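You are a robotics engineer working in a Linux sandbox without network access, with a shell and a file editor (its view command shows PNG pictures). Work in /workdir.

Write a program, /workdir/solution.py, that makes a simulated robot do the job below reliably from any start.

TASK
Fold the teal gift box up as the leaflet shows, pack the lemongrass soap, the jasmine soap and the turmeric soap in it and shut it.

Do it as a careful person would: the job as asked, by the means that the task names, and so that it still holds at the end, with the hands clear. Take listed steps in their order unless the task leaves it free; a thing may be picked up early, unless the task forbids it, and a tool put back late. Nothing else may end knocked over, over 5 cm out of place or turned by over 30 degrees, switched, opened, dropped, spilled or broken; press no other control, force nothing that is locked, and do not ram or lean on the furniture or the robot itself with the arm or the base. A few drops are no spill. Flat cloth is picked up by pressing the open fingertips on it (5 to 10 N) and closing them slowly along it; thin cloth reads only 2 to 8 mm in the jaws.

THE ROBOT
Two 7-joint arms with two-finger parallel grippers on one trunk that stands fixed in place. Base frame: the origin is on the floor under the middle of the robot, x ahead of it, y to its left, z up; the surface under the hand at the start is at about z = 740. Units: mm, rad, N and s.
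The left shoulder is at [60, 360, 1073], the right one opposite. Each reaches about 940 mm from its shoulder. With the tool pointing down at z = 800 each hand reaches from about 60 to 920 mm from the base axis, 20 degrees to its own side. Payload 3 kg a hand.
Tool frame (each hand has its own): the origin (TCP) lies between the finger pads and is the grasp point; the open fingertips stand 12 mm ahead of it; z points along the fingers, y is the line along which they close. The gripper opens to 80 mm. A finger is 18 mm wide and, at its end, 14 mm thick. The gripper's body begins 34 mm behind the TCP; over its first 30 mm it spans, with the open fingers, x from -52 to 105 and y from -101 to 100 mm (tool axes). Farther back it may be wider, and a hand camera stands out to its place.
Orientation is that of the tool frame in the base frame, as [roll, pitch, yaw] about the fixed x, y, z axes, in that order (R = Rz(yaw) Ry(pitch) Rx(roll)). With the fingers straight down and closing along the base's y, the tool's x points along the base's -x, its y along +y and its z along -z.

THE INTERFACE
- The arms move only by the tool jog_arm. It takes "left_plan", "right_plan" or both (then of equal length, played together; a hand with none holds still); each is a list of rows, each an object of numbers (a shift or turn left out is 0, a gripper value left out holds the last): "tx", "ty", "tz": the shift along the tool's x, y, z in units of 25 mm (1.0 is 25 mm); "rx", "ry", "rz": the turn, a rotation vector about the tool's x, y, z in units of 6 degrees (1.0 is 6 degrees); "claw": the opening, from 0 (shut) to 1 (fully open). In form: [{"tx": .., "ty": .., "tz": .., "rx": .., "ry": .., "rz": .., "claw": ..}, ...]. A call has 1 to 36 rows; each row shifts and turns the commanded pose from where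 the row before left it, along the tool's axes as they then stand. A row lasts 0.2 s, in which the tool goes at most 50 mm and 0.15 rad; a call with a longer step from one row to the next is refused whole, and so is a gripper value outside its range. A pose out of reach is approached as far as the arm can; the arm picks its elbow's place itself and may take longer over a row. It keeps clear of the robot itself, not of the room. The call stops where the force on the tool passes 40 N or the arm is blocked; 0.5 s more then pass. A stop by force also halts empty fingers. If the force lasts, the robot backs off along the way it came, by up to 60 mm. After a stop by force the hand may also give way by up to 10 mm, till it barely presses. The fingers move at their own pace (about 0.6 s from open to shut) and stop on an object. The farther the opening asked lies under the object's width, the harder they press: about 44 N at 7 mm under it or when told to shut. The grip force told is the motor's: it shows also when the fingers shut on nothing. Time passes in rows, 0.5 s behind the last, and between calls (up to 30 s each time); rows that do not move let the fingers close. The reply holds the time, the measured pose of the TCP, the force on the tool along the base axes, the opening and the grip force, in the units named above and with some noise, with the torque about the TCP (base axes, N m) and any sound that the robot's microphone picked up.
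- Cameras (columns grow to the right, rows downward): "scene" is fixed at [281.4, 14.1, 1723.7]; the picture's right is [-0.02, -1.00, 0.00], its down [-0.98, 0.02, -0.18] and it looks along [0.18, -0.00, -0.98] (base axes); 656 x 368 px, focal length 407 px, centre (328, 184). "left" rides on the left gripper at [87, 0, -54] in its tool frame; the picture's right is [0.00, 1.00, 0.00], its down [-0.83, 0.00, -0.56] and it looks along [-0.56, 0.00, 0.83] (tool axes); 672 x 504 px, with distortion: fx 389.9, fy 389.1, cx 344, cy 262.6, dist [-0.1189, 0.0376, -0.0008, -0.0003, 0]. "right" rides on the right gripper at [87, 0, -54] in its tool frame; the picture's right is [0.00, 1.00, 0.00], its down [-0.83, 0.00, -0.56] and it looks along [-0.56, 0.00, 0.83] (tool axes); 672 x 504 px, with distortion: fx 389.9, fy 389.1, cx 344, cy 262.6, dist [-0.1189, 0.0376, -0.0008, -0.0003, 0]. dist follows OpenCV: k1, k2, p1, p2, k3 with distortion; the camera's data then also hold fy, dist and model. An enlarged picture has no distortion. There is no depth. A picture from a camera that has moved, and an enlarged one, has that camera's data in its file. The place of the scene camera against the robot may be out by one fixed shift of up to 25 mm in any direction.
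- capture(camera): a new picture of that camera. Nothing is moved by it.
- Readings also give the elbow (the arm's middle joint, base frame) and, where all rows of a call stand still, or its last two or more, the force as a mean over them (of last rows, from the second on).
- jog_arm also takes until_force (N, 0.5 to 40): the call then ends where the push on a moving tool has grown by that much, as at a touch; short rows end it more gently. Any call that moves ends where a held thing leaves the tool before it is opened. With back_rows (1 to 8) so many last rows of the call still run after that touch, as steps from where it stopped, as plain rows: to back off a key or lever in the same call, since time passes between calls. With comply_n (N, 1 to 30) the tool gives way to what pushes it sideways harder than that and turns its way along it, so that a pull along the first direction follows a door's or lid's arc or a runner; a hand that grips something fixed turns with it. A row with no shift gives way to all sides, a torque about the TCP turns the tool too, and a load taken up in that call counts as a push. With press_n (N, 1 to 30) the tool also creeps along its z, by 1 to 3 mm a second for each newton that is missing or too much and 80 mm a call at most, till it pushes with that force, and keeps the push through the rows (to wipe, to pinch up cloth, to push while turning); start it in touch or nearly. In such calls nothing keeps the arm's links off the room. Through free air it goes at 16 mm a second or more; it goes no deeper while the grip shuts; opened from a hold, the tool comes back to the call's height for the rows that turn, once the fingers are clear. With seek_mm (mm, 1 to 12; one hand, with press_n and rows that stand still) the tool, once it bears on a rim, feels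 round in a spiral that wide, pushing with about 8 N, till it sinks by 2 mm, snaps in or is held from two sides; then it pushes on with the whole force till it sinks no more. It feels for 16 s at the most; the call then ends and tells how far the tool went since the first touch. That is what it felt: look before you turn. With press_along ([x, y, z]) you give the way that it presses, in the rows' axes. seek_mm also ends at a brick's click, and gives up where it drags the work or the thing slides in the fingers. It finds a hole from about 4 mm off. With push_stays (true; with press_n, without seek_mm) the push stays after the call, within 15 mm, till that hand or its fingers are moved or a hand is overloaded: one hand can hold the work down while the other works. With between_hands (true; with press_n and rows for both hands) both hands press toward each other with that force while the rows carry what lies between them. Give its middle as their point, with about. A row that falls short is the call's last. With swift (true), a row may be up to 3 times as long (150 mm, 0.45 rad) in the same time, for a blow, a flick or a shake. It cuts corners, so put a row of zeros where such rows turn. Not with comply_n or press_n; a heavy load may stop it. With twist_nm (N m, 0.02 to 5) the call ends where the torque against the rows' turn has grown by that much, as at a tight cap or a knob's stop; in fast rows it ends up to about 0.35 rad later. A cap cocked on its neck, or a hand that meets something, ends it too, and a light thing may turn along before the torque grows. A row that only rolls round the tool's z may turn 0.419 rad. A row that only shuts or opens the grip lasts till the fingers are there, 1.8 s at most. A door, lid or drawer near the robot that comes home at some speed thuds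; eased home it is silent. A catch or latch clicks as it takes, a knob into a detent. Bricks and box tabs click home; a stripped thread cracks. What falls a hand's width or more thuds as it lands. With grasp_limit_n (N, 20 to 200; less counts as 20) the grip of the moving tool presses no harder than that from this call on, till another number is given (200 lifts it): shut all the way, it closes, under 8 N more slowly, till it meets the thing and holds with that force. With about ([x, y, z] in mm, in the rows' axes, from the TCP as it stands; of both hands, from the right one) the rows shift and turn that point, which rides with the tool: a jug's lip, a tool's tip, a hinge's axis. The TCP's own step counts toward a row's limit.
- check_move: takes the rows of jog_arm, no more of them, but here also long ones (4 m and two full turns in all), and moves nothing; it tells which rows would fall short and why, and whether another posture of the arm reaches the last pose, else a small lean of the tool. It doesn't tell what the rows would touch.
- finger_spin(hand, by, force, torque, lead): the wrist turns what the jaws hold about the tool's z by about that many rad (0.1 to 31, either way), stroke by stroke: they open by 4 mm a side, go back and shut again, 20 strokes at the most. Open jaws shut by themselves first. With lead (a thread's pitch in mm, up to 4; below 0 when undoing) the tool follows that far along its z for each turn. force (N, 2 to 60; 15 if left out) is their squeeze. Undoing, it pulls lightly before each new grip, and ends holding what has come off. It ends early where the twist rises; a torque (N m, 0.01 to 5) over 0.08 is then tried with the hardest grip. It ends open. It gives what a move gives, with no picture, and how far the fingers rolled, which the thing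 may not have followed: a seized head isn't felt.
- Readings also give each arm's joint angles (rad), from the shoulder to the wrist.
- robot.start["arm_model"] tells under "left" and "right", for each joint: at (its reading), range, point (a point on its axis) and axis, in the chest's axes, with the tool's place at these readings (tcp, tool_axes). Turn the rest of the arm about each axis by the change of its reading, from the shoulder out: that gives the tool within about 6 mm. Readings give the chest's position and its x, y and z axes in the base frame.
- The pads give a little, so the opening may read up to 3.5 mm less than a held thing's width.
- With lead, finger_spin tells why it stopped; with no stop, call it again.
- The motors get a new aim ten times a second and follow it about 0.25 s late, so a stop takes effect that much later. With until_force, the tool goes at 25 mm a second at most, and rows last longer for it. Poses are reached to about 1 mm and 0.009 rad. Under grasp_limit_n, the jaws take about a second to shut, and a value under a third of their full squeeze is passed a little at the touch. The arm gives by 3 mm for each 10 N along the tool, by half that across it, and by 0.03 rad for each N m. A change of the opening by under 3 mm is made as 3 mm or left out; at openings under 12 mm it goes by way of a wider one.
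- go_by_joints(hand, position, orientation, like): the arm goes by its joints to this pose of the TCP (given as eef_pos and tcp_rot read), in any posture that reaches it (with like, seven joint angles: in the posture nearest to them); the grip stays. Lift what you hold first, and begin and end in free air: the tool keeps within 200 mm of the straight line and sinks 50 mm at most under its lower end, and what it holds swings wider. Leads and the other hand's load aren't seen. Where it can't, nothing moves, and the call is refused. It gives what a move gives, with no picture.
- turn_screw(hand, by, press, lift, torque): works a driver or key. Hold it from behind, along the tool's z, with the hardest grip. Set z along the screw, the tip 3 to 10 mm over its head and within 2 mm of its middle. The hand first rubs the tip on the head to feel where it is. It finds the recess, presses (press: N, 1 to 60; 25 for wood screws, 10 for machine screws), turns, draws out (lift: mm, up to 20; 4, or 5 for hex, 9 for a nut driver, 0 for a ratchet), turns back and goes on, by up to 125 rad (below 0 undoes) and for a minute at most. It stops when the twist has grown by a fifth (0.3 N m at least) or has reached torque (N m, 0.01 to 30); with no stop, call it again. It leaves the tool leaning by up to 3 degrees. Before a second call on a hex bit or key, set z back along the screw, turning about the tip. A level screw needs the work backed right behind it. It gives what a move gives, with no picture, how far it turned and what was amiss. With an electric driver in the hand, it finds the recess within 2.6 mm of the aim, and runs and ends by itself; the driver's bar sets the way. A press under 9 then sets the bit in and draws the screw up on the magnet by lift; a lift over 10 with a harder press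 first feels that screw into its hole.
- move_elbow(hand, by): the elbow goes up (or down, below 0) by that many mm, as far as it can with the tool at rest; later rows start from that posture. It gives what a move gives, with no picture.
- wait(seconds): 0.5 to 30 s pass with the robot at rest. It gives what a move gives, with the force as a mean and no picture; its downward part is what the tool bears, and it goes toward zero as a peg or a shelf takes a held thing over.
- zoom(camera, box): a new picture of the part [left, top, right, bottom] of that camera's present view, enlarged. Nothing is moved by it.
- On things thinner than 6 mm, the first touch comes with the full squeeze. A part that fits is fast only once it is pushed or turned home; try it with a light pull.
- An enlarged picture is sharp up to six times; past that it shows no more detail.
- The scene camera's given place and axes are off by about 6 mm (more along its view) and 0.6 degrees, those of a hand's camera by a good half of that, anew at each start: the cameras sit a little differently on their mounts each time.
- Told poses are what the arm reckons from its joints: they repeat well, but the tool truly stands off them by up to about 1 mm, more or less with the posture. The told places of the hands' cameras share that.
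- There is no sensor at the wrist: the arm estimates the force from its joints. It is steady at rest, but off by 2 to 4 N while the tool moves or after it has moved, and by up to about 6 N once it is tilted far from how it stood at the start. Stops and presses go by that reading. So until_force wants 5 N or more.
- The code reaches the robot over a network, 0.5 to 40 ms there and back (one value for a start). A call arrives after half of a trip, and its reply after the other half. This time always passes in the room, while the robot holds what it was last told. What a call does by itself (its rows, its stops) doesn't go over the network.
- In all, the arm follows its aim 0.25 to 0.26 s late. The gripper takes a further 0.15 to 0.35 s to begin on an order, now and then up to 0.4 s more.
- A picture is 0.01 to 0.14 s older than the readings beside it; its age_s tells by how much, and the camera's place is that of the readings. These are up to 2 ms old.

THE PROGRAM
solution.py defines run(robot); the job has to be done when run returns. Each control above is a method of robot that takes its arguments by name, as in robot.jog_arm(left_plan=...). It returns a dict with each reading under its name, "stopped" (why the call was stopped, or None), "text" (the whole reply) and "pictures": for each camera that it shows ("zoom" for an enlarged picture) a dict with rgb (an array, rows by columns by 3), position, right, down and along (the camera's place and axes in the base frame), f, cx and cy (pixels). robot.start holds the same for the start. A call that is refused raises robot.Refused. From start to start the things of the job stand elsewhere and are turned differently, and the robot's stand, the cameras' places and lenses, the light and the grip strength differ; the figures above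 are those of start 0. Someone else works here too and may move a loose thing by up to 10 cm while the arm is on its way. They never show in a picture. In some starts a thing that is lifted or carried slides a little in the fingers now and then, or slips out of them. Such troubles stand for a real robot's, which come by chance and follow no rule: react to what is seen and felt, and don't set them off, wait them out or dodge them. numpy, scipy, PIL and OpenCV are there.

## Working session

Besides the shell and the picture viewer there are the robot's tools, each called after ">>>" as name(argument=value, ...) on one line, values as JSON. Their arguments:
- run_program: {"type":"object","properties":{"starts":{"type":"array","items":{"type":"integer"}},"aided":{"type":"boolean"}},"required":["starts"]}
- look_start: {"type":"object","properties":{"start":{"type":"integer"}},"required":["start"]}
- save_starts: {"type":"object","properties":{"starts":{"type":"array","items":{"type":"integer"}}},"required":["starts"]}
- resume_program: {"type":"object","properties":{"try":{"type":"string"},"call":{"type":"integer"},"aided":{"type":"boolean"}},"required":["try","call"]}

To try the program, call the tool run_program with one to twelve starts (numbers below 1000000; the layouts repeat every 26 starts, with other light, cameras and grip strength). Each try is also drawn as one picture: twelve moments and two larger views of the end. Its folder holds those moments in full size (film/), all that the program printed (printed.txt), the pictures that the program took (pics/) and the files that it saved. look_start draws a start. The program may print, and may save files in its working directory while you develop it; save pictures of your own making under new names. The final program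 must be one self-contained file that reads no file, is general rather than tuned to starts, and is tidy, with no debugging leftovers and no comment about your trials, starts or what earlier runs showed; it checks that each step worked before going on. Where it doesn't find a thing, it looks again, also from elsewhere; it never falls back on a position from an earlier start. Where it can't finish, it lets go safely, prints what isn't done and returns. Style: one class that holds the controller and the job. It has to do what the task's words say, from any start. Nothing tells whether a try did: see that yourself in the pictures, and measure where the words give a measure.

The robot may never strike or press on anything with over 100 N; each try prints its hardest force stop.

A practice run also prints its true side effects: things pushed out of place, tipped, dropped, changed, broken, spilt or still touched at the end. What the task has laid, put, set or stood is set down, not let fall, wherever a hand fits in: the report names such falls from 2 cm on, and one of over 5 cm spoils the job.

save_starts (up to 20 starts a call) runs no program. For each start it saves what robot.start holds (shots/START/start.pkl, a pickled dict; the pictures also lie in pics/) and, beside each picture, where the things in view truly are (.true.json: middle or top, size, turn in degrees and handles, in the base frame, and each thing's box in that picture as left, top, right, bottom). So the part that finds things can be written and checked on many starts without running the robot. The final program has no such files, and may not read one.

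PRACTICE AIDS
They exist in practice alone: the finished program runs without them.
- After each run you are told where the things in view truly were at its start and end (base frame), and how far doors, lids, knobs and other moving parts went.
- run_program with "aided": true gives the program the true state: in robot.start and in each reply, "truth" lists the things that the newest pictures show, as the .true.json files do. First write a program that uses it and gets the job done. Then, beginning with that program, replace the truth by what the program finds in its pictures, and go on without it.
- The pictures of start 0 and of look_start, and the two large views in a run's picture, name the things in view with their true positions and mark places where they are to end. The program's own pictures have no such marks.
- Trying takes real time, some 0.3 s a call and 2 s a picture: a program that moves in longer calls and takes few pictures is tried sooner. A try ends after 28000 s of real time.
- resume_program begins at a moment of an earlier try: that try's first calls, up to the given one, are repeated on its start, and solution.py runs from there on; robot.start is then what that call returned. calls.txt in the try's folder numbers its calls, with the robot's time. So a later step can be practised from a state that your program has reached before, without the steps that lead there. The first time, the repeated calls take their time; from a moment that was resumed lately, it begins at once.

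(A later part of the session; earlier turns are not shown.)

View /tmp/v.png

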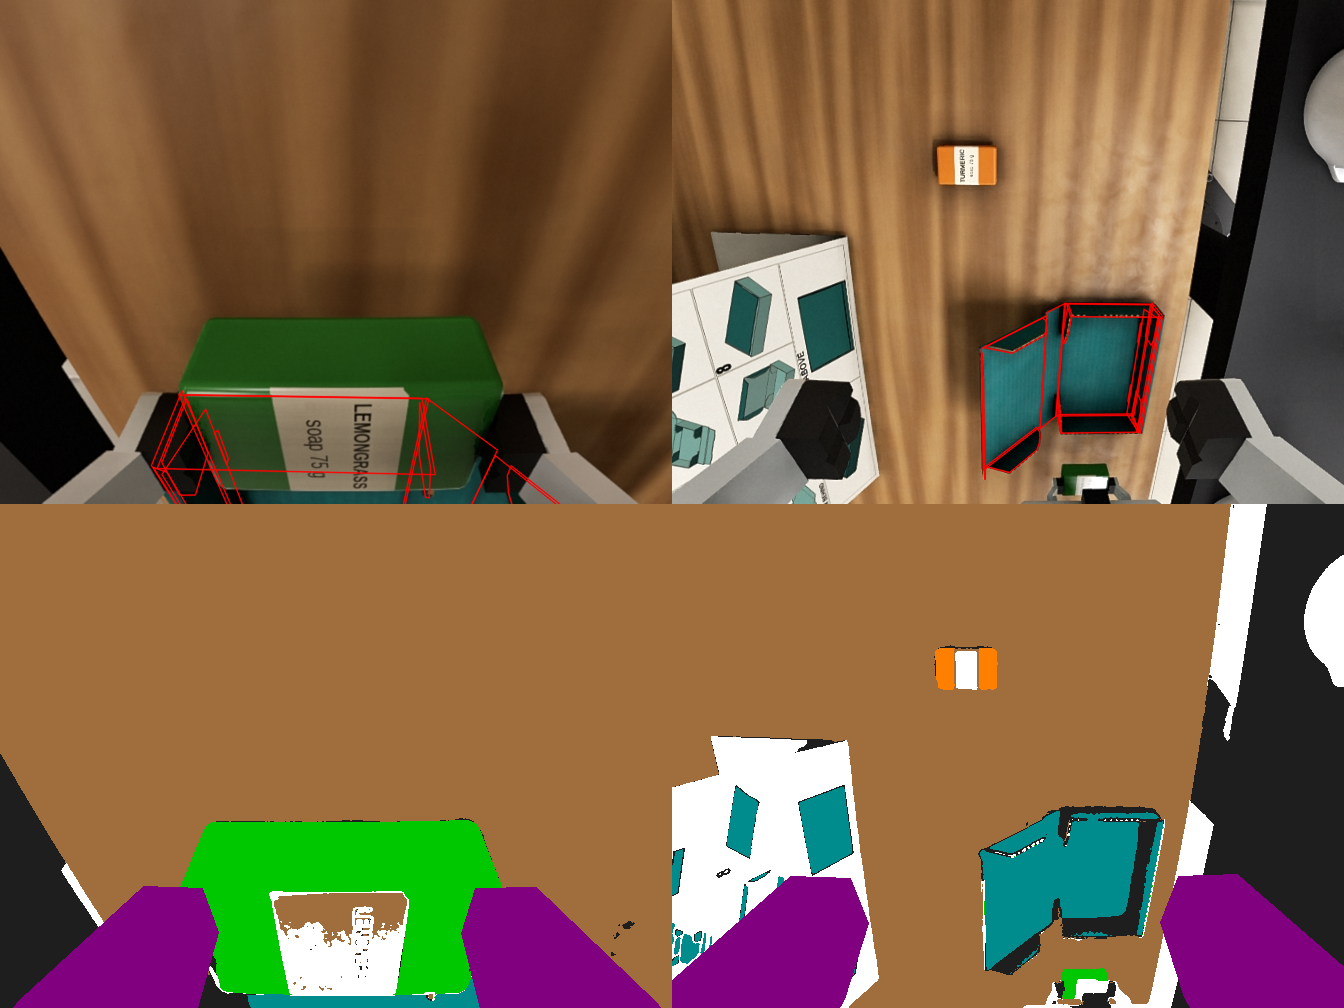

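```bash
cd /workdir; wc -l src/job.py; sed -n 1,420p src/job.py
```

```text
1297 src/job.py
"""Fold the teal gift box, pack the three soaps into it and shut it.

Lengths are in mm and angles in degrees.  The box's frame has its origin under the middle
of the box's floor, u towards the lid, v to the left and z up from the table.  A hand's pose
is (x, y, z, azimuth, lean x, lean y): the middle of its fingertips, the direction in which
its camera stands out, and how far its wrist leans from the vertical.
"""
import re

import cv2
import numpy as np
from scipy.optimize import least_squares, minimize
from scipy.spatial.transform import Rotation

TABLE = 740.0
BOARD = 3.0             # thickness of the card
TIP = 12.4              # from the TCP to the fingertips
FINGER = 13.5           # thickness of a fingertip
SPRING = 3.1            # N for each mm that the arm is told to sink into something firm
SIDE = {"left": 1, "right": -1}
OTHER = {"left": "right", "right": "left"}
BASE = (0.0, 0.0, 0.0)  # the base frame as a place (x, y, yaw)
STILL = {}

# The flat blank.  Each panel has a parent and a convex outline whose first edge is its crease.
PANELS = {
    "floor": (None, [(-61.5, -96.5), (61.5, -96.5), (61.5, 96.5), (-61.5, 96.5)]),
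    "front wall": ("floor", [(-61.5, -98), (-61.5, 98), (-100.5, 98), (-100.5, -98)]),
    "wall top": ("front wall", [(-100.5, -93.5), (-100.5, 93.5), (-107.5, 93.5), (-107.5, -93.5)]),
    "inner wall": ("wall top", [(-107.5, -93.5), (-107.5, 93.5), (-144, 90.5), (-144, -90.5)]),
    "back wall": ("floor", [(61.5, -96.5), (61.5, 96.5), (100.5, 96.5), (100.5, -96.5)]),
    "lid": ("back wall", [(100.5, -92), (100.5, 92), (213.5, 92), (213.5, -92)]),
    "flap": ("lid", [(213.5, -86), (213.5, 86), (243, 75.5), (243, -75.5)]),
}
PAIRED_PANELS = {
    "{} side": ("floor", [(-58.5, 96.5), (58.5, 96.5), (58.5, 135.5), (-58.5, 135.5)]),
    "{} front ear": ("{} side", [(-58.2, 100), (-58.2, 133.5), (-87.7, 133.5), (-107.7, 124), (-107.7, 100)]),
    "{} back ear": ("{} side", [(58.2, 100), (58.2, 133.5), (85.2, 133.5), (105.2, 124), (105.2, 100)]),
    "{} wing": ("lid", [(108, 92), (208, 92), (195, 122.5), (142, 122.5), (130, 116.5), (120.5, 110),
                        (113, 103), (109, 97)]),
    "{} tab": ("inner wall", [(-144, 36), (-144, 69), (-147, 67.5), (-147, 37.5)]),
}
PANELS.update({name.format(hand): (parent.format(hand), [(u, sign * v) for u, v in outline])
               for hand, sign in SIDE.items() for name, (parent, outline) in PAIRED_PANELS.items()})
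MIDDLE = 48.0           # u of the flat blank's middle

# Kinds of pixel and their colours as (ln red/green, ln blue/green).
WOOD, TEAL, WHITE, GREEN, ORANGE, DARK, HIDDEN = range(7)
COLOURS = np.array([(0.36, -0.54), (-0.95, 0.0), (0.03, -0.07), (-0.8, -0.95), (0.62, -1.15)], np.float32)
BOX_WORTH = np.float32([-1, 1, -0.5, 0, 0, 0, 0])  # how far each kind speaks for the box being there

# Each soap's colour and the v of its place in the box, in the order of packing.
SOAPS = {"lemongrass": (GREEN, 0.0), "jasmine": (WHITE, 54.0), "turmeric": (ORANGE, -54.0)}
SOAP_U = 3.0
SOAP_LENGTH, SOAP_WIDTH, SOAP_HEIGHT, SOAP_BAND = 68.0, 44.0, 24.0, 26.0
# The ways to grip a soap, the best first: the span between the fingers and how far they open for it.
END_GRIPS = [(SOAP_LENGTH, 80), (SOAP_LENGTH, 75)]
ALL_GRIPS = [(SOAP_WIDTH, 80), (SOAP_LENGTH, 80), (SOAP_WIDTH, 56)]

# Card springs back, so a crease is bent beyond its angle.  For each kind of panel: the angle
# that it should keep, how much less will do, and how far it is bent at first and at most.
CREASES = {"side": (86, 5, 159, 168), "ear": (86, 14, 146, 148), "wing": (95, 7, 165, 174),
           "flap": (54, 12, 112, 140), "wall": (47, 12, 92, 92)}
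KEPT = 0.66             # the share of any further bending that a crease keeps

# The shapes in which the front wall and the lid come to rest, from flat to finished.
FRONT_STATES = [dict(zip(("front wall", "wall top", "inner wall"), angles)) for angles in (
    (0, 0, 0), (14, 0, 0), (30, 3, 2), (50, 20, 5), (50, 38, 12), (50, 55, 28), (40, 55, 45), (50, 55, 62), (90, 87, 92))]
LID_STATES = [{"back wall": wall, "lid": lid, "flap": 88 if lid > 85 else 54}
              for wall in (40, 48, 56, 88) for lid in range(0, 97, 8)]

# The hand's fingers, body and camera as blocks: from and to along its azimuth, half width across, height over the fingertips.
HAND = np.array([(-9, 9, FINGER, 0), (-19, 19, 101, 46), (-53, 107, 17, 55)])


def ray(angle):
    """The unit vector in a plane at this angle."""
    return np.array([np.cos(np.radians(angle)), np.sin(np.radians(angle))])


def wrap(angle, period=360):
    return (angle + period / 2) % period - period / 2


def turned(vector):
    """The rotation matrix of a rotation vector in degrees."""
    return Rotation.from_rotvec(np.radians(vector)).as_matrix()


def unit(vectors):
    return vectors / np.linalg.norm(vectors, axis=-1, keepdims=True)


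def placed(place, points):
    """Points (u, v) of the frame at place (x, y, yaw), in the base frame."""
    return np.asarray(points, float) @ turned((0, 0, place[2]))[:2, :2].T + place[:2]


def within(place, points):
    """Points (x, y) of the base frame, in the frame at place."""
    return (np.asarray(points, float) - place[:2]) @ turned((0, 0, place[2]))[:2, :2]


def attitude(pose):
    """The tool's axes at a pose."""
    return turned((-pose[5], pose[4], 0)) @ turned((0, 0, pose[3])) @ np.diag([1.0, -1.0, -1.0])


def on_lid(wall, lid, along, out=BOARD / 2):
    """The (u, z) of a point on the lid's outside, at these angles of the back wall and the lid."""
    return (61.5, BOARD / 2) + 39 * ray(wall) + along * ray(wall + lid) + out * ray(wall + lid - 90)


class GiftBoxJob:
    def __init__(self, robot):
        self.robot = robot
        self.troubles = (RuntimeError, robot.Refused)
        self.reading = robot.start
        self.arm_model = robot.start["arm_model"]
        self.split = np.zeros(2)                              # how far each arm truly stands off the mean of both
        self.aim = {hand: self.pose(hand) for hand in SIDE}
        self.mount = {hand: np.zeros(6) for hand in SIDE}     # each hand camera's shift and turn
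        self.calibrated = False
        self.front_edge = None                                # x of the table's near edge
        self.far_edge = None                                  # (y, x) along the far end of the free table
        self.nearest = 0                                      # the least x at which the box can be worked on
        self.place = np.zeros(3)                              # the box's (x, y, yaw)
        self.angle = dict.fromkeys(PANELS, 0.0)
        self.creased = []                                     # the panels whose angles are followed
        self.bend = {kind: crease[2] for kind, crease in CREASES.items()}
        self.clicks = 0
        self.soaps = {}                                       # each soap's (x, y, yaw)
        self.on_edge = {}                                     # whether it stands on its long edge
        self.packed = []
        self.load = None                                      # the hand that holds a soap, and where it took it
        self.build_model()

    # ------------------------------------------------------------------ moving

    def pose(self, hand):
        """The hand's measured pose."""
        axes = Rotation.from_euler("xyz", self.reading[hand + "_tcp_rot"]).as_matrix()
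        tip = np.array(self.reading[hand + "_eef_pos"]) + TIP * axes[:, 2] + (*(SIDE[hand] * self.split), -TABLE)
        tilt = np.degrees(np.arccos(np.clip(-axes[2, 2], -1, 1)))
        lean = -tilt * axes[:2, 2] / max(np.hypot(*axes[:2, 2]), 1e-9)
        across = turned((lean[1], -lean[0], 0)) @ axes[:, 0]
        middle = 135 * SIDE[hand]
        return np.array([*tip, middle + wrap(np.degrees(np.arctan2(across[1], across[0])) - middle), *lean])

    def to(self, u, v, z, azimuth, lean=(0, 0), pace=35, claw=None, frame=None):
        """A step to a pose in the box's frame or in another, at so many mm a row."""
        frame = self.place if frame is None else frame
        pose = np.array([*placed(frame, (u, v)), z, azimuth + frame[2], *placed((0, 0, frame[2]), lean)])
        return {"pose": pose, "pace": pace, "claw": claw}

    @staticmethod
    def shifted(step, by, **changes):
        """The step, shifted along the base's axes."""
        return {**step, "pose": step["pose"] + np.r_[by, 0, 0, 0], **changes}

    def spread(self, hand, steps):
        """Steps as one pose and opening for each row."""
        rows, last = [], self.aim[hand]
        for step in steps:
            pose = step.get("pose", last)
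            change = pose - last
            turn = abs(change[3]) + np.hypot(*change[4:])
            count = int(np.ceil(max(1, np.linalg.norm(change[:3]) / step.get("pace", 35), turn / 8) - 1e-6))
            rows += [{"pose": last + change * (i + 1) / count, "claw": step.get("claw")} for i in range(count)]
            last = pose
        return rows

    def plan(self, hand, rows):
        """Rows of poses as jog_arm takes them; the hand's aim follows."""
        plan = []
        for row in rows:
            before, after = attitude(self.aim[hand]), attitude(row["pose"])
            shift = row["pose"][:3] - self.aim[hand][:3] - TIP * (after[:, 2] - before[:, 2])
            turn = np.degrees(Rotation.from_matrix(before.T @ after).as_rotvec())
            values = zip(("tx", "ty", "tz", "rx", "ry", "rz"), [*(before.T @ shift / 25), *(turn / 6)])
            plan.append({key: float(value) for key, value in values if abs(value) > 1e-7})
            if row["claw"] is not None:
                plan[-1]["claw"] = row["claw"] / 80
            self.aim[hand] = row["pose"]
        return plan

    def move(self, steps, may_stop=False, **options):
        """Play the steps of one hand or of both together.

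        A stop is an error unless may_stop is set; then its reason is returned.
        """
        while any(steps.values()):
            rows = {hand: self.spread(hand, path) for hand, path in steps.items()}
            count = min(36, max(map(len, rows.values())))
            plans = {hand + "_plan": (self.plan(hand, path[:count]) + [{}] * count)[:count]
                     for hand, path in rows.items()}
            self.reading = self.robot.jog_arm(**plans, **options)
            self.clicks += "".join(re.findall(r"heard:.*", self.reading["text"])).count("click")
            stop = self.reading["stopped"] or ("out of reach" in self.reading["text"] and "a pose is out of reach")
            if stop:
                self.aim.update({hand: self.pose(hand) for hand in rows})
                if may_stop:
                    return stop
                if "held thing" not in stop:
                    raise RuntimeError(stop)
                count = int(re.search(r"row (\d+)", stop).group(1)) - 1
            steps = {hand: path[count:] for hand, path in rows.items()}
        return None

    def go(self, hand, *steps, **options):
        return self.move({hand: steps}, **options)

    def pause(self, seconds):
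        self.reading = self.robot.wait(seconds=seconds)

    def ascent(self, hand, height, pace=25):
        """Steps that take the hand straight up, gently at first."""
        here = {"pose": self.aim[hand]}
        climb = height - here["pose"][2]
        return [self.shifted(here, (0, 0, min(climb, 12)), pace=4), self.shifted(here, (0, 0, climb), pace=pace)] * int(climb > 1)

    def rise(self, hand, height, pace=25):
        self.go(hand, *self.ascent(hand, height, pace))

    def approach(self, hand, step, height=110):
        """Bring the hand over a step's pose at a safe height, then down to it."""
        climb = max(height - step["pose"][2], 0)
        self.go(hand, *self.ascent(hand, step["pose"][2] + climb), self.shifted(step, (0, 0, climb), pace=35))
        if np.linalg.norm((self.aim[hand] - self.pose(hand))[:3]) > 3:
            self.pause(0.5)
            self.aim[hand] = self.pose(hand)
        if climb:
            self.go(hand, self.shifted(step, (0, 0, min(climb, 40)), pace=25), {**step, "pace": 10})

    def land(self, hand, step, force):
        """Set the fingertips slowly on a surface, which they touch at the step's pose, and press."""
        for _ in range(3):
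            path = [self.shifted(step, (0, 0, z), pace=pace)
                    for z, pace in ((7, 10), (3, 2), (-1.2, 0.6), (-max(force / SPRING, 1.2), 1.5))]
            stop = self.go(hand, *path, STILL, STILL, may_stop=True)
            if self.pose(hand)[2] > step["pose"][2] + 8:
                break
            if not stop:
                return self.pose(hand)[2]
        raise RuntimeError(f"the {hand} hand finds no footing")

    def arm_shape(self, hand, joints):
        """The TCP, the tool's axes and the elbow's outward swing at these joint angles."""
        model = self.arm_model[hand]
        axes, origin, points = np.eye(3), np.array(self.reading["chest position"], float), []
        for point, axis, at, joint in zip(np.array(model["point"]), np.array(model["axis"]), model["at"], joints):
            points.append(axes @ point + origin)
            turn = turned(unit(axis) * np.degrees(joint - at))
            origin, axes = origin + axes @ (point - turn @ point), axes @ turn
        reach, elbow = unit(points[4] - points[0]), points[3] - points[0]
        up = unit((0, 0, 1) - reach * reach[2])
        swing = np.degrees(np.arctan2(SIDE[hand] * elbow @ np.cross(up, reach), elbow @ up))
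        return axes @ model["tcp"] + origin, axes @ np.array(model["tool_axes"]).T, swing

    def set_elbow(self, hand, y=None):
        """Turn the elbow out for work here and at y near the middle, to keep the forearms apart; else up, clear of the walls."""
        joints = self.reading[hand + "_joint angles"]
        swing = 0 if y is None else np.interp(max(SIDE[hand] * y, SIDE[hand] * self.aim[hand][1]), (140, 300), (46, 0))
        if swing - 15 < self.arm_shape(hand, joints)[2] < max(swing + 5, 18):
            return
        self.rise(hand, 270, 35)    # the hand dips and sways on the way
        axes = attitude(self.aim[hand])
        tcp = self.aim[hand][:3] - (*(SIDE[hand] * self.split), -TABLE) - TIP * axes[:, 2]

        def miss(trial):
            position, tool, now = self.arm_shape(hand, trial)
            return np.r_[position - tcp, 200 * Rotation.from_matrix(tool @ axes.T).as_rotvec(), 0.3 * (now - swing)]

        low, high = np.array(self.arm_model[hand]["range"]).T + [[0.1], [-0.1]]
        seed = np.r_[np.array([-0.4, 0.9, 1.0, 0, -1.3, 0]) * swing / 50 + (0, 0, 0, 2.3, 0, 0.8), joints[6]]
        like = least_squares(miss, np.clip(seed, low + 0.01, high - 0.01), bounds=(low, high)).x
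        try:
            self.reading = self.robot.go_by_joints(hand=hand, position=tcp.tolist(), like=like.tolist(),
                                                   orientation=Rotation.from_matrix(axes).as_euler("xyz").tolist())
        except self.robot.Refused:
            return
        if self.reading["stopped"]:
            self.aim[hand] = self.pose(hand)
            raise RuntimeError(self.reading["stopped"])

    def stand_by(self):
        """Take both hands to where they wait, high beside the box, with their cameras on it."""
        for hand in sorted(SIDE, key=lambda hand: -self.aim[hand][2]):
            step = self.to(30, SIDE[hand] * 125, 180, SIDE[hand] * 90, claw=80, frame=(*self.place[:2], 0))
            self.approach(hand, step)
            self.set_elbow(hand, step["pose"][1])
            if self.aim[hand][2] > 181:
                self.go(hand, step)

    def stand_back(self, x, ys):
        """Take the hands high up to these ys, where their cameras overlook the table."""
        self.move({hand: self.ascent(hand, 270, 35) for hand in ys})
        for hand in ys:
            self.set_elbow(hand)
        self.move({hand: [self.to(x, y, 400, SIDE[hand] * 90, (0, -SIDE[hand] * 15), claw=80, frame=BASE)]
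                   for hand, y in ys.items()})

    def let_go(self):
        """Put back a soap that is still held, open the fingers and lift both hands clear."""
        for hand in SIDE:
            self.aim[hand] = self.pose(hand)
        if self.load and self.holds(self.load[0]):
            hand, origin = self.load
            self.rise(hand, 61)
            self.go(hand, self.shifted(origin, (0, 0, 61 - origin["pose"][2]), pace=20), may_stop=True)
            self.lower(hand, origin)
        self.load = None
        for hand in sorted(SIDE, key=lambda hand: -self.aim[hand][2]):
            for _ in range(3):
                here, width = {"pose": self.aim[hand]}, self.reading[hand + "_grip_width"]
                steps = [self.shifted(here, (0, 0, z), pace=pace, claw=min(80, width + more))
                         for z, pace, more in ((0, 4, 8), (8, 4, 16), (18, 4, 36), (max(20, 180 - here["pose"][2]), 10, 80))]
                stop = self.go(hand, *steps, may_stop=True)
                if not stop:
                    break
                if "reach" in stop:     # too near the robot's own body
                    x, y, z, azimuth = self.aim[hand][:4]
                    self.go(hand, self.to(x + 40, y, z + 15, azimuth, pace=10, frame=BASE), may_stop=True)

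    # ------------------------------------------------------------------ pictures

    def look(self, hand):
        """A picture from a hand's camera, with the kind of each pixel and its amount of teal."""
        view = dict(self.robot.capture(camera=hand)["pictures"][hand], hand=hand)
        self.sort_pixels(view, self.pose(hand), self.reading[hand + "_grip_width"])
        return view

    def sort_pixels(self, view, pose, opening):
        image = cv2.GaussianBlur(view["rgb"].astype(np.float32), (0, 0), 0.8)
        colour = np.log((image[..., ::2] + 3) / (image[..., 1:2] + 3))
        kind = ((colour[..., None, :] - COLOURS) ** 2).sum(-1).argmin(-1).astype(np.uint8)
        # The lamp's gloss pales a colour but leaves the differences of its parts.
        light = image.sum(-1)
        red, green, blue = np.moveaxis(image, -1, 0)
        warmth, redness = (np.percentile(np.r_[(red - other)[kind == WOOD], 60], 90) for other in (blue, green))
        kind[(kind == WHITE) & (red - blue > 0.47 * warmth)] = WOOD
        kind[(kind == WHITE) & (np.minimum(green - red, green - blue) > 0.17 * warmth)] = GREEN
        kind[(kind == WHITE) & (blue - red > 0.3 * warmth)] = TEAL
        kind[(kind == WOOD) & (red - green > 1.25 * redness)] = ORANGE
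        kind[(kind == ORANGE) & (red - green < 0.65 * redness)] = DARK
        kind[(light < 45) | ((kind == WHITE) & (light < 0.75 * np.median(light)))] = DARK
        for sign in SIDE.values():
            corners = np.array([(x, sign * (opening / 2 + y), z) for x in (-9.5, 9.5)
                                for y, z in ((-1, 0), (14, 0), (-1, -20), (27, -28), (6, -48), (29, -48))])
            hull = cv2.convexHull(self.project(view, pose[:3] + corners @ attitude(pose).T).astype(np.int32))
            cv2.fillConvexPoly(kind, hull, HIDDEN)
        view.update(kind=kind, teal=image @ np.float32([-0.72, 0.5, 0.5]))

    def camera(self, view):
        """The camera's place over the table and its axes, corrected for how it sits on the hand."""
        hand, axes = view["hand"], np.column_stack([view["right"], view["down"], view["along"]])
        eye = view["position"] + axes @ self.mount[hand][:3] + (*(SIDE[hand] * self.split), -TABLE)
        return eye, axes @ turned(self.mount[hand][3:])

    def project(self, view, points):
        """The pixels at which points (x, y, z over the table) appear."""
        eye, axes = self.camera(view)
        seen = (points - eye) @ axes
        x, y = np.clip(np.moveaxis(seen[..., :2] / np.maximum(seen[..., 2:], 1), -1, 0), -3, 3)
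        k1, k2, p1, p2, k3 = view.get("dist", (0,) * 5)
        r2 = x * x + y * y
        bulge = 1 + r2 * (k1 + r2 * (k2 + r2 * k3))
        x, y = x * bulge + 2 * p1 * x * y + p2 * (r2 + 2 * x * x), y * bulge + 2 * p2 * x * y + p1 * (r2 + 2 * y * y)
        pixels = np.stack([view["f"] * x + view["cx"], view.get("fy", view["f"]) * y + view["cy"]], -1)
        return (pixels - 0.5).astype(np.float32)

    def kinds_at(self, view, points):
        return cv2.remap(view["kind"], self.project(view, points), None, cv2.INTER_NEAREST, borderValue=HIDDEN)

    def chart(self, views, height):
        """The kinds of pixel on a level plane, each from the nearest view that shows it, and the plane's grid."""
        grid = np.stack(np.meshgrid(np.arange(120, 1040, 4.0), np.arange(-620, 621, 4.0), height, indexing="ij"), -1)[:, :, 0]
        kinds = np.array([self.kinds_at(view, grid) for view in views])
        away = np.array([np.linalg.norm(grid - self.camera(view)[0], axis=-1) for view in views])
        return np.take_along_axis(kinds, (away + 1e4 * (kinds == HIDDEN)).argmin(0)[None], 0)[0], grid

    def overlap(self, views, worths, shapes):
        """The worth of all pixels that some convex shapes cover, and their number."""
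        total = area = 0.0
        for view, worth in zip(views, worths):
            canvas = np.zeros(worth.shape, np.uint8)
            for corners in shapes:
                hull = cv2.convexHull(np.round(16 * self.project(view, corners)).astype(np.int32))
                cv2.fillConvexPoly(canvas, hull, 1, shift=4)
            covered = cv2.countNonZero(canvas)
            total += cv2.mean(worth, canvas)[0] * covered
            area += covered
        return total, area

    def match(self, views, worth, shapes_at, seeds, stride):
        """The place near one of the seeds at which a shape's outline best covers its colours; their mean and total worth."""
        worths = [cv2.GaussianBlur(np.float32(worth)[view["kind"]], (0, 0), 1.5) for view in views]

        def cost(place):
            return -self.overlap(views, worths, shapes_at(place))[0]

        fits = [minimize(cost, seed, method="Nelder-Mead", options={
            "initial_simplex": seed + np.vstack([np.zeros(3), stride * np.eye(3)]), "xatol": 0.3, "fatol": 20})
            for seed in sorted(np.array(seeds, float), key=cost)[:4]]
        best = min(fits, key=lambda fit: fit.fun).x
        total, area = self.overlap(views, worths, shapes_at(best))
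        return np.array([*best[:2], wrap(best[2])]), total / max(area, 1), total

    # ------------------------------------------------------------------ the box's model

    def build_model(self):
        """Each panel's crease, corners and faces, and points along all edges."""
        self.hinge, self.corners, self.faces = {}, {}, {}
        owners, points, tangents, inwards = [], [], [], []
        for index, (name, (_, outline)) in enumerate(PANELS.items()):
            flat = np.array([(u, v, 0.0) for u, v in outline])
            spans = np.roll(flat, -1, 0) - flat
            normals = unit(np.cross(spans, (0, 0, 1)))
            normals *= np.sign(normals[0] @ (flat[0] - flat.mean(0)))
            creases = [np.array(other[:2]) for key, (parent, other) in PANELS.items() if name in (key, parent)]
```

```bash
cd /workdir; sed -n 420,860p src/job.py
```

```text
            creases = [np.array(other[:2]) for key, (parent, other) in PANELS.items() if name in (key, parent)]
            folded = [any(np.abs((ends - start[:2]) @ normal[:2]).max() < 0.6
                          and np.linalg.norm(ends[1] - ends[0]) > 0.6 * np.linalg.norm(span) for ends in creases)
                      for start, span, normal in zip(flat, spans, normals)]
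            self.hinge[name] = flat[0] + (0, 0, BOARD / 2), np.cross((0, 0, 1), normals[0])
            self.corners[name] = np.vstack([flat, flat + (0, 0, BOARD)])
            self.faces[name] = (np.vstack([normals, (0, 0, -1), (0, 0, 1)]),
                                np.r_[(normals * flat).sum(1), 0, BOARD], np.r_[folded, True, True])
            for start, span, normal in zip(flat, spans, normals):
                count = max(1, int(np.linalg.norm(span) / 5))
                for share in (np.arange(count) + 0.5) / count:
                    for z in (0, BOARD):
                        owners.append(index)
                        points.append(start + share * span + (0, 0, z))
                        tangents.append(unit(span))
                        inwards.append(-normal)
        self.edge_points = tuple(map(np.array, (owners, points, tangents, inwards)))

    def panel_poses(self, place, angle):
        """The axes and origin of each panel, as two arrays."""
        poses = {None: (turned((0, 0, place[2])), np.array([*place[:2], 0]))}
        for name, (parent, _) in PANELS.items():
            (axes, origin), (point, axis) = poses[parent], self.hinge[name]
            turn = turned(axis * angle[name])
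            poses[name] = axes @ turn, origin + axes @ (point - turn @ point)
        return tuple(np.array([poses[name][part] for name in PANELS]) for part in (0, 1))

    def box_shapes(self, place, angle=None):
        return [corners @ axes.T + origin
                for corners, axes, origin in zip(self.corners.values(), *self.panel_poses(place, angle or self.angle))]

    def cast(self, poses, eye, targets):
        """For rays from the eye to targets: how much of the way they meet the box, and whether it is teal there."""
        nearest, teal = np.full(len(targets), np.inf), np.zeros(len(targets), bool)
        for (normals, levels, printed), axes, origin in zip(self.faces.values(), *poses):
            slope = (targets - eye) @ axes @ normals.T + 1e-9
            way = (levels - normals @ ((eye - origin) @ axes)) / slope
            entries = np.where(slope < 0, way, 0)
            entry = entries.max(1)
            hit = entry < np.minimum(np.where(slope > 0, way, np.inf).min(1), nearest)
            nearest[hit], teal[hit] = entry[hit], printed[entries.argmax(1)[hit]]
        return nearest, teal

    def find_edges(self, view, angle, reach, only="floor"):
        """Where the picture shows the edges at which the model's teal ends.

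        Gives the edge points that should be in view, how far off each was found (in mm or, from afar, in pixels;
        nan if not within reach), the plane through the camera in which it lies, and whether it runs along u.
        """
        poses = self.panel_poses(self.place, angle)
        owners, points, tangents, inwards = self.edge_points
        family = [only]
        for name, (parent, _) in PANELS.items():
            family += [name] * (parent in family)
        chosen = np.flatnonzero(np.isin(list(PANELS), family)[owners])
        points, tangents, inwards = (np.einsum("nij,nj->ni", poses[0][owners[chosen]], vectors[chosen])
                                     for vectors in (points, tangents, inwards))
        points += poses[1][owners[chosen]]
        eye, axes = self.camera(view)
        depth = np.linalg.norm(points - eye, axis=1)
        pixel = depth / view["f"]
        out = unit(np.cross(points - eye, tangents))
        out *= np.where((out * inwards).sum(1) > 0, -1, 1)[:, None]
        keep = self.kinds_at(view, (points - 2.5 * pixel[:, None] * out)[None])[0] != HIDDEN
        for offset in (-1, 1, -2.5, 2.5):
            way, teal = self.cast(poses, eye, (points + offset * pixel[:, None] * out)[keep])
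            keep[keep] = ~teal if offset > 0 else teal & (np.abs(way - 1) * depth[keep] < 8)
        if not keep.any():
            return chosen[keep], np.zeros(0), np.zeros((0, 3)), np.zeros(0, bool)
        chosen, points, tangents, out, pixel = (part[keep] for part in (chosen, points, tangents, out, pixel))

        offsets = np.maximum(reach, 3 * pixel)[:, None] * np.linspace(-1, 1, 61)

        def across(pixels):
            return points[:, None] + (offsets + pixels * pixel[:, None])[..., None] * out[:, None]

        inner, before, after, outer = (cv2.remap(view["teal"], self.project(view, across(pixels)), None, cv2.INTER_LINEAR)
                                       for pixels in (-2, -0.7, 0.7, 2))
        inside, outside = self.kinds_at(view, across(-2)), self.kinds_at(view, across(2))
        fall = before - after
        peak = (fall >= np.roll(fall, 1, 1)) & (fall > np.roll(fall, -1, 1))
        peak &= (inside == TEAL) & (outside != HIDDEN) & (outer < 0.55 * inner) & (fall > 0.25 * (inner - outer))
        peak[:, [0, -1]] = False
        best = np.where(peak, np.abs(offsets), np.inf).argmin(1)
        miss = np.where(peak.any(1), offsets[np.arange(len(best)), best], np.nan)
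        planes = unit(np.cross(points + np.nan_to_num(miss)[:, None] * out - eye, tangents)) @ axes
        telling = peak.any(1) | (np.isin(inside[:, 30], (TEAL, WOOD)) & np.isin(outside[:, 30], (TEAL, WOOD)))
        lengthwise = np.abs(tangents[:, :2] @ ray(self.place[2])) > 0.7
        return tuple(part[telling] for part in (chosen, miss / np.maximum(pixel, 1), planes, lengthwise))

    def fit_box(self, views, reaches=(7, 4, 2.5)):
        """Fit the box's place and creases to pictures, at first the cameras' mounts too; tells whether they agree."""
        free = list(self.creased)
        before = np.r_[self.place, self.split, [self.angle[name] for name in free]]
        likely, slack, share = before, [30] * 3 + [0.5] * 2 + [3] * len(free), 0.55
        if not self.calibrated:
            before, likely = np.r_[before, self.mount["left"], self.mount["right"]], np.r_[before, np.zeros(12)]
            slack, share, reaches = slack + ([3.5] * 3 + [0.35] * 3) * 2, 0.82, (14, 9, *reaches)

        def adopt(values):
            self.place, self.split = np.array([*values[:2], wrap(values[2])]), values[3:5]
            self.angle = {**self.angle, **dict(zip(free, values[5:]))}
            if not self.calibrated:
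                self.mount = dict(zip(SIDE, values[-12:].reshape(2, 6)))

        def errors(values, edges, scale):
            adopt(values)
            axes, origins = self.panel_poses(self.place, self.angle)
            parts = [(values - likely) / slack]
            for view, (chosen, found, planes, _) in zip(views, edges):
                owners = self.edge_points[0][chosen]
                points = np.einsum("nij,nj->ni", axes[owners], self.edge_points[1][chosen]) + origins[owners]
                eye, camera = self.camera(view)
                miss = (((points - eye) @ camera) * planes).sum(1)[np.isfinite(found)]
                parts.append(scale * np.sign(miss) * np.sqrt(np.log1p((miss / scale) ** 2)))
            return np.concatenate(parts)

        values = before
        for reach in reaches:
            edges = [self.find_edges(view, self.angle, reach) for view in views]
            values = least_squares(errors, values, args=(edges, reach / 3), max_nfev=15).x
            adopt(values)
        edges = [self.find_edges(view, self.angle, 3) for view in views]
        miss, lengthwise = (np.concatenate([edge[part] for edge in edges]) for part in (1, 3))
        close = np.abs(np.nan_to_num(miss, nan=9)) < 2
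        self.agreement = [(close[group].sum(), group.sum()) for group in (lengthwise, ~lengthwise)]
        if close.sum() < 40 or any(group.sum() > 30 and close[group].mean() < share for group in (lengthwise, ~lengthwise)):
            adopt(before)
            return False
        for hand, sign in SIDE.items():
            self.aim[hand] = self.aim[hand] + np.r_[sign * (self.split - before[3:5]), 0, 0, 0, 0]
        return True

    def read_creases(self, views, states):
        """Adopt that one of several states, each some panels' angles, which best agrees with the pictures."""
        worths = [BOX_WORTH[view["kind"]] for view in views]

        def agreement(state):
            angle = {**self.angle, **state}
            misses = np.concatenate([self.find_edges(view, angle, 4, next(iter(state)))[1] for view in views])
            covered = self.overlap(views, worths, self.box_shapes(self.place, angle))[0]
            return (np.exp(-(np.nan_to_num(misses, nan=9) / 2) ** 2) - 0.35).sum() + covered / 200

        self.angle.update(max(states, key=agreement))
        self.creased += [name for name in states[0] if name not in self.creased]

    # ------------------------------------------------------------------ finding things

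    def overview(self, x=550, outs=(380, 200)):
        views = []
        for out in outs:
            self.stand_back(x, {hand: sign * out for hand, sign in SIDE.items()})
            views += [self.look(hand) for hand in SIDE]
        return views

    def find_table(self, views):
        """The table's near edge, and how far it is free before the leaflet or the wall."""
        kinds, grid = self.chart(views, 0)
        xs, ys = grid[:, 0, 0], grid[0, :, 1]
        middle = kinds[:, np.abs(ys) < 400]
        rows = np.isin(middle, (WOOD, TEAL)).sum(1) > 0.6 * np.maximum((middle != HIDDEN).sum(1), 20)
        self.front_edge = xs[np.convolve(rows, np.ones(10), "valid").argmax()]
        wood = cv2.morphologyEx(np.uint8(kinds == WOOD), cv2.MORPH_OPEN, np.ones((2, 2)))
        wood_beyond = cv2.dilate(wood, np.ones((30, 1)), anchor=(0, 0))
        white = cv2.morphologyEx(np.uint8(kinds == WHITE), cv2.MORPH_OPEN, np.ones((3, 3)))
        blocked = (white > wood_beyond) & (xs > self.front_edge + 400)[:, None]
        blocked[-1] = True
        self.far_edge = ys, cv2.medianBlur(np.float32(xs[blocked.argmax(0)])[None], 5)[0]

    def room(self, y, spread):
        """The x up to which the table is free between y - spread and y + spread."""
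        ys, xs = self.far_edge
        return xs[np.abs(ys - np.clip(y, ys[0], ys[-1])) <= spread].min()

    def find_box(self, views):
        """Look for the box anywhere on the table."""
        kinds, grid = self.chart(views, BOARD)
        teal = np.uint8((kinds == TEAL) & (grid[..., 0] < self.far_edge[1]))
        count, labels, stats, _ = cv2.connectedComponentsWithStats(cv2.morphologyEx(teal, cv2.MORPH_CLOSE, np.ones((3, 3))))
        if count < 2:
            return False
        middle = grid[labels == 1 + stats[1:, cv2.CC_STAT_AREA].argmax()].mean(0)[:2]
        corners = np.vstack(self.box_shapes(BASE))[:, :2]
        offset = (corners.min(0) + corners.max(0)) / 2
        seeds = [(*(middle - placed((0, 0, yaw), offset)), yaw) for yaw in range(0, 360, 15)]
        place, share, _ = self.match(views, BOX_WORTH, self.box_shapes, seeds, 12)
        if share < 0.4:
            return False
        self.place = place
        return self.fit_box(views, reaches=(12, 7, 4))

    def measure(self, views, states=()):
        """Find the box where it was or else anywhere, in one of these states; tells whether it was found."""
        place, angle = self.place, dict(self.angle)
        guesses = [{}, *states[::len(states) // 4 + 1]]
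        for find, guess in [(self.fit_box, {})] + [(self.find_box, guess) for guess in guesses]:
            self.angle.update(guess)
            found = find(views)
            if states:
                self.read_creases(views, states)
                found = self.fit_box(views)
            if found:
                return True
            self.place, self.angle = place, dict(angle)
        return False

    def confirm(self):
        """Make sure, just before touching it, that the box is still where it was."""
        views = [self.look(hand) for hand in SIDE]
        if not self.fit_box(views):
            place, share, _ = self.match(views, BOX_WORTH, self.box_shapes, [self.place], 8)
            if share < 0.25 or (np.abs(place - self.place) > (5, 5, 3)).any():
                raise RuntimeError("the box has moved")

    def survey(self, states=()):
        """Find the box and the loose soaps from high up, and from other places if one does not show."""
        for x in (550, 430, 660):
            views = self.overview(x)
            if not self.creased:
                self.find_table(views)
            if not self.measure(views, states):
                missing = "the box"
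                continue
            missing = " and ".join(f"the {name} soap" for name in self.loose() if not self.find_soap(views, name))
            if not missing:
                return
        raise RuntimeError(f"{missing} cannot be found")

    def calibrate(self):
        """Learn how the cameras sit on the hands from several views of the flat blank."""
        for x in (550, 430, 660):
            views = self.overview(x)
            self.find_table(views)
            if not self.find_box(views):
                continue
            frame = (*placed(self.place, (MIDDLE, 0)), 0)
            for hand, sign in SIDE.items():
                self.stand_back(500, {OTHER[hand]: -sign * max(380, 330 - sign * frame[1])})
                for azimuth, lean, distance in ((90, -20, 330), (10, -12, 280), (90, 5, 230), (170, 0, 280)):
                    step = self.to(0, 0, 0, sign * azimuth, lean * ray(sign * azimuth), claw=80, frame=frame)
                    eye = np.array([87, 0, -54 - TIP]) + distance * np.array([-0.56, 0, 0.83])
                    self.go(hand, self.shifted(step, -attitude(step["pose"]) @ eye))
                    views.append(self.look(hand))
            if self.fit_box(views):
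                self.calibrated = True
                return
        raise RuntimeError("the flat box cannot be found")

    def find_soap(self, views, name, near=None):
        """Look for a soap, anywhere or near a point; tells whether it was found."""
        colour = SOAPS[name][0]
        kinds, grid = self.chart(views, 18)
        own = np.float32(kinds == colour)
        score = cv2.GaussianBlur(own * (grid[..., 0] > self.front_edge), (0, 0), 5, borderType=cv2.BORDER_CONSTANT)
        if colour == WHITE:     # neither the band of another soap nor the leaflet or a wall
            score -= cv2.GaussianBlur(np.float32(np.isin(kinds, (GREEN, ORANGE))), (0, 0), 5)
            score -= 1.5 * cv2.blur(own, (37, 37), borderType=cv2.BORDER_REPLICATE)
        score[grid[..., 0] > np.minimum(self.far_edge[1] - 15, self.room(0, 110) + 30)] = 0
        if near is not None:
            score[np.linalg.norm(grid[..., :2] - near, axis=-1) > 130] = 0
        for _ in range(3):
            if score.max() < 0.15:
                break
            middle = grid.reshape(-1, 3)[score.argmax(), :2]
            if self.fit_soap(views, name, middle):
                return True
            score[np.linalg.norm(grid[..., :2] - middle, axis=-1) < 70] = 0
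        return False

    def fit_soap(self, views, name, middle):
        """Fit a soap near a point, lying flat or else standing on its edge; tells whether it fits."""
        poses, top = self.panel_poses(self.place, self.angle), np.array([(*middle, SOAP_HEIGHT)])
        clear = [view for view in views if self.cast(poses, self.camera(view)[0], top)[0][0] > 1] or views
        worth = np.array([-1, -1, 0, -1, -1, -0.2, 0])
        worth[SOAPS[name][0]] = 1
        floor, low = (BOARD, 18) if self.in_tray(middle) else (0, 0)    # the walls hide its sides
        seeds = [(*placed((*middle, yaw), (u, v)), yaw) for yaw in range(0, 180, 15) for u in range(-24, 25, 12) for v in (-9, 0, 9)]

        def fit(on_edge):
            """Match the two ends that the soap's paper band leaves bare."""
            width, height = (SOAP_HEIGHT, SOAP_WIDTH) if on_edge else (SOAP_WIDTH, SOAP_HEIGHT)
            end = np.array([(u, v) for u in (SOAP_BAND, SOAP_LENGTH - 1) for v in (1 - width, width - 1)] * 2) / 2
            heights = floor + np.repeat((low, height), 4)
            return self.match(clear, worth, lambda place: [np.c_[placed(place, way * end), heights] for way in (1, -1)], seeds, 6)

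        on_edge = len(views) == 1 and self.on_edge[name]    # one picture cannot tell
        place, share, total = fit(on_edge)
        if len(views) > 1 and share < 0.72:
            upright = fit(True)
            if upright[1] > max(share + 0.08, 0.42) and upright[2] > 1.08 * total:
                (place, share, _), on_edge = upright, True
        self.share = share
        if share < 0.35:
            return False
        self.soaps[name], self.on_edge[name] = place, on_edge
        return True

    def in_tray(self, point):
        return self.locked() and bool((np.abs(within(self.place, point)) < (58, 95)).all())

    def loose(self):
        return [name for name in SOAPS if name not in self.packed]

    def cluttered(self, views):
        """Whether a soap lies where the hands work."""
        kinds, grid = self.chart(views, 18)
        soap = cv2.blur(np.float32(np.isin(kinds, (WHITE, GREEN, ORANGE))), (9, 9)) > 0.75
        u, v = np.abs(within(self.place, grid[soap, :2])).T
        x = grid[soap, 0]
        return bool(((v < 170) & ((u > 70) | (v > 105)) & (x > self.front_edge + 30) & (x < self.room(0, 200) - 20)).any())

    # ------------------------------------------------------------------ moving soaps

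    def holds(self, hand):
        return self.reading[hand + "_grip_width"] > 15 and self.reading[hand + "_grasp_force"] > 5

    def from_shoulder(self, point):
        """The way to a point on the table from the shoulder on its side."""
        model = self.arm_model["left" if point[1] > 0 else "right"]
        return point[:2] - np.add(self.reading["chest position"], model["point"][0])[:2]

    def cramped(self, point, margin=0):
        """Whether a point is too near a shoulder for an upright hand."""
        return np.linalg.norm(self.from_shoulder(point)) < 315 + margin

    def obstacles(self, name):
        """Points on the box's raised edges and round the tops of the soaps other than this one."""
        owners, points = self.edge_points[:2]
        axes, origins = self.panel_poses(self.place, self.angle)
        points = np.einsum("nij,nj->ni", axes[owners], points) + origins[owners]
        rim = np.array([ray(angle) / np.abs(ray(angle)).max() for angle in range(0, 360, 9)]) * (SOAP_LENGTH, SOAP_WIDTH) / 2
        tops = [np.insert(placed(place, rim), 2, SOAP_HEIGHT, 1) for other, place in self.soaps.items() if other != name]
        return np.vstack([points[points[:, 2] > 2 * BOARD], *tops])

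    def choose_grip(self, hand, name, grips):
        """The azimuth and lean at which to take a soap, and which of the grips, each a span and an opening, has room."""
        place, obstacles = self.soaps[name], self.obstacles(name)
        way, lean = unit(self.from_shoulder(place)), 25 * self.cramped(place)
        heading = np.degrees(np.arctan2(way[1], way[0]))

        def merit(choice):
            azimuth, grip = choice
            frame, blocks = (*place[:2], azimuth), HAND + np.outer((1, 0, 0), (0, 0, grip[1] / 2, 0))
            along, across = within(frame, obstacles[:, :2]).T
            gap = min(np.max([start - along, along - end, np.abs(across) - half, z - obstacles[:, 2]], 0).min(initial=6)
                      for start, end, half, z in blocks)
            leaflet = min(self.room(y, 12) + 0.4 * z - x for *ends, half, z in blocks
                          for x, y in placed(frame, [(end, sign * half) for end in ends for sign in SIDE.values()]))
            return (6 * gap + min(leaflet, 25) - 5 * grips.index(grip) - 0.02 * abs(azimuth - SIDE[hand] * 90)
                    - 5 * lean * ray(azimuth) @ way)

        choices = [(place[2] + turn, grip) for grip in grips for turn in range(90 * (grip[0] == SOAP_LENGTH) - 540, 541, 180)]
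        azimuth, grip = max((choice for choice in choices if 0 < SIDE[hand] * (choice[0] - heading) < 230), key=merit)
        return azimuth, -lean * ray(azimuth), *grip

    def grasp(self, name, grips, height):
        """Take a soap with one of these grips, with the fingertips so high over its base; gives the hand."""
        on_edge = self.on_edge[name]
        for _ in range(4):
            before = self.soaps[name]
            hand = "left" if before[1] > 0 else "right"
            azimuth, lean, span, opening = self.choose_grip(hand, name, END_GRIPS if on_edge else grips)
            self.stand_back(self.station() + 130, {OTHER[hand]: -SIDE[hand] * 260})
            self.rise(hand, 150)
            self.set_elbow(hand)
            self.go(hand, self.to(*self.aim[hand][:3], azimuth, lean, frame=BASE))
            self.approach(hand, self.to(*before[:2], 100, azimuth, lean, claw=80, frame=BASE), height=130)
            if not self.find_soap([self.look(hand)], name, before[:2]):
                self.go(hand, self.to(*before[:2], 170, azimuth, lean, frame=BASE))
                if not self.find_soap([self.look(hand)], name, before[:2]):
                    raise RuntimeError(f"the {name} soap is gone")
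            place = self.soaps[name]
            turn = wrap(place[2] - before[2], 180)
            if np.linalg.norm((place - before)[:2]) < 12 and abs(turn) < 12:
                break
        else:
            raise RuntimeError(f"the {name} soap does not lie still")
        height = BOARD * self.in_tray(place[:2]) + (20 if on_edge else height)
        step = self.to(*place[:2], height, azimuth + turn, placed((0, 0, turn), lean), pace=3, claw=opening, frame=BASE)
        self.go(hand, self.shifted(step, (0, 0, 45 + 12 * on_edge - height), pace=15), STILL)
        self.go(hand, step, until_force=10)
        self.go(hand, {"claw": 0}, STILL, STILL, grasp_limit_n=30)
        if abs(self.reading[hand + "_grip_width"] - span) > 6:
            raise RuntimeError(f"the {name} soap is not in the fingers")
        self.load = hand, {**step, "claw": None}
        return hand

    def carry(self, hand, *steps):
        if self.go(hand, *steps, may_stop=True) or not self.holds(hand):
            raise RuntimeError("a soap has slipped or met something")

    def lower(self, hand, step):
        """Lower a soap to a step's pose, or till it bears on something; gives the height that is left."""
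        self.go(hand, self.shifted(step, (0, 0, 5), pace=5), self.shifted(step, (0, 0, -0.7), pace=1), STILL,
                until_force=10, may_stop=True)
        return self.pose(hand)[2] - step["pose"][2]

    def put(self, hand, step, opening):
        """Set the soap that the hand holds down at a step's pose."""
        if self.lower(hand, step) > 8:
            raise RuntimeError("a soap does not go down to its place")
        self.go(hand, {"claw": opening}, STILL, grasp_limit_n=200)
        self.load = None
        self.rise(hand, 50, pace=6)
        self.rise(hand, 130)

    def put_aside(self, hand, name):
        """Lay the soap that the hand has taken flat on the nearest spot where it is in nobody's way."""
        (x, y, z, azimuth, *lean), sign, on_edge = self.aim[hand], SIDE[hand], self.on_edge[name]
        others = [self.soaps[other][:2] for other in self.loose() if other != name]
        spots = [(u, sign * v) for u in np.arange(self.room(0, 500) - 165, max(self.front_edge + 70, 290), -20)
                 for v in range(340 if on_edge else 280, 501, 20)]
        spots.sort(key=lambda spot: np.hypot(spot[0] - x, spot[1] - y))
        spot = next((spot for spot in spots if all(np.linalg.norm(other - spot) > 120 for other in others)
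                     and not self.in_the_way(spot, margin=20)), None)
        if spot is None:
            raise RuntimeError(f"there is no room for the {name} soap")

        def at(x, y, z, pace=25):
            return self.to(x, y, z, azimuth, lean, pace=pace, frame=BASE)

        floor = BOARD * self.in_tray((x, y))
        high = z - floor + (46 if self.creased else 32)
        self.carry(hand, at(x, y, high, 10), at(min(x, spot[0]), y, high), at(*spot, high))
        step = at(*spot, z - floor)
        if on_edge:     # tilted past its balance, it lies down
            step = self.to(*spot, 23, sign * 90, (0, -sign * 42), frame=BASE)
            self.carry(hand, self.shifted(step, (0, 0, 25)))
        self.put(hand, step, 80)
        self.soaps[name], self.on_edge[name] = np.array([*spot, 0 if on_edge else self.soaps[name][2]]), False

    # ------------------------------------------------------------------ moving the box

    def station(self):
        """The x at which the box is worked on: all on the table, with room for the hands before the leaflet."""
        if not self.locked():
            return min(self.room(0, 110) - 275, max(480, self.front_edge + 182))
        return max(self.nearest, min(self.room(0, 110) - 353, max(480, self.front_edge + 80)))

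    def next_place(self, place, stride, swing):
        """Where to slide the box next on its way to the station, or None if it is there.
```

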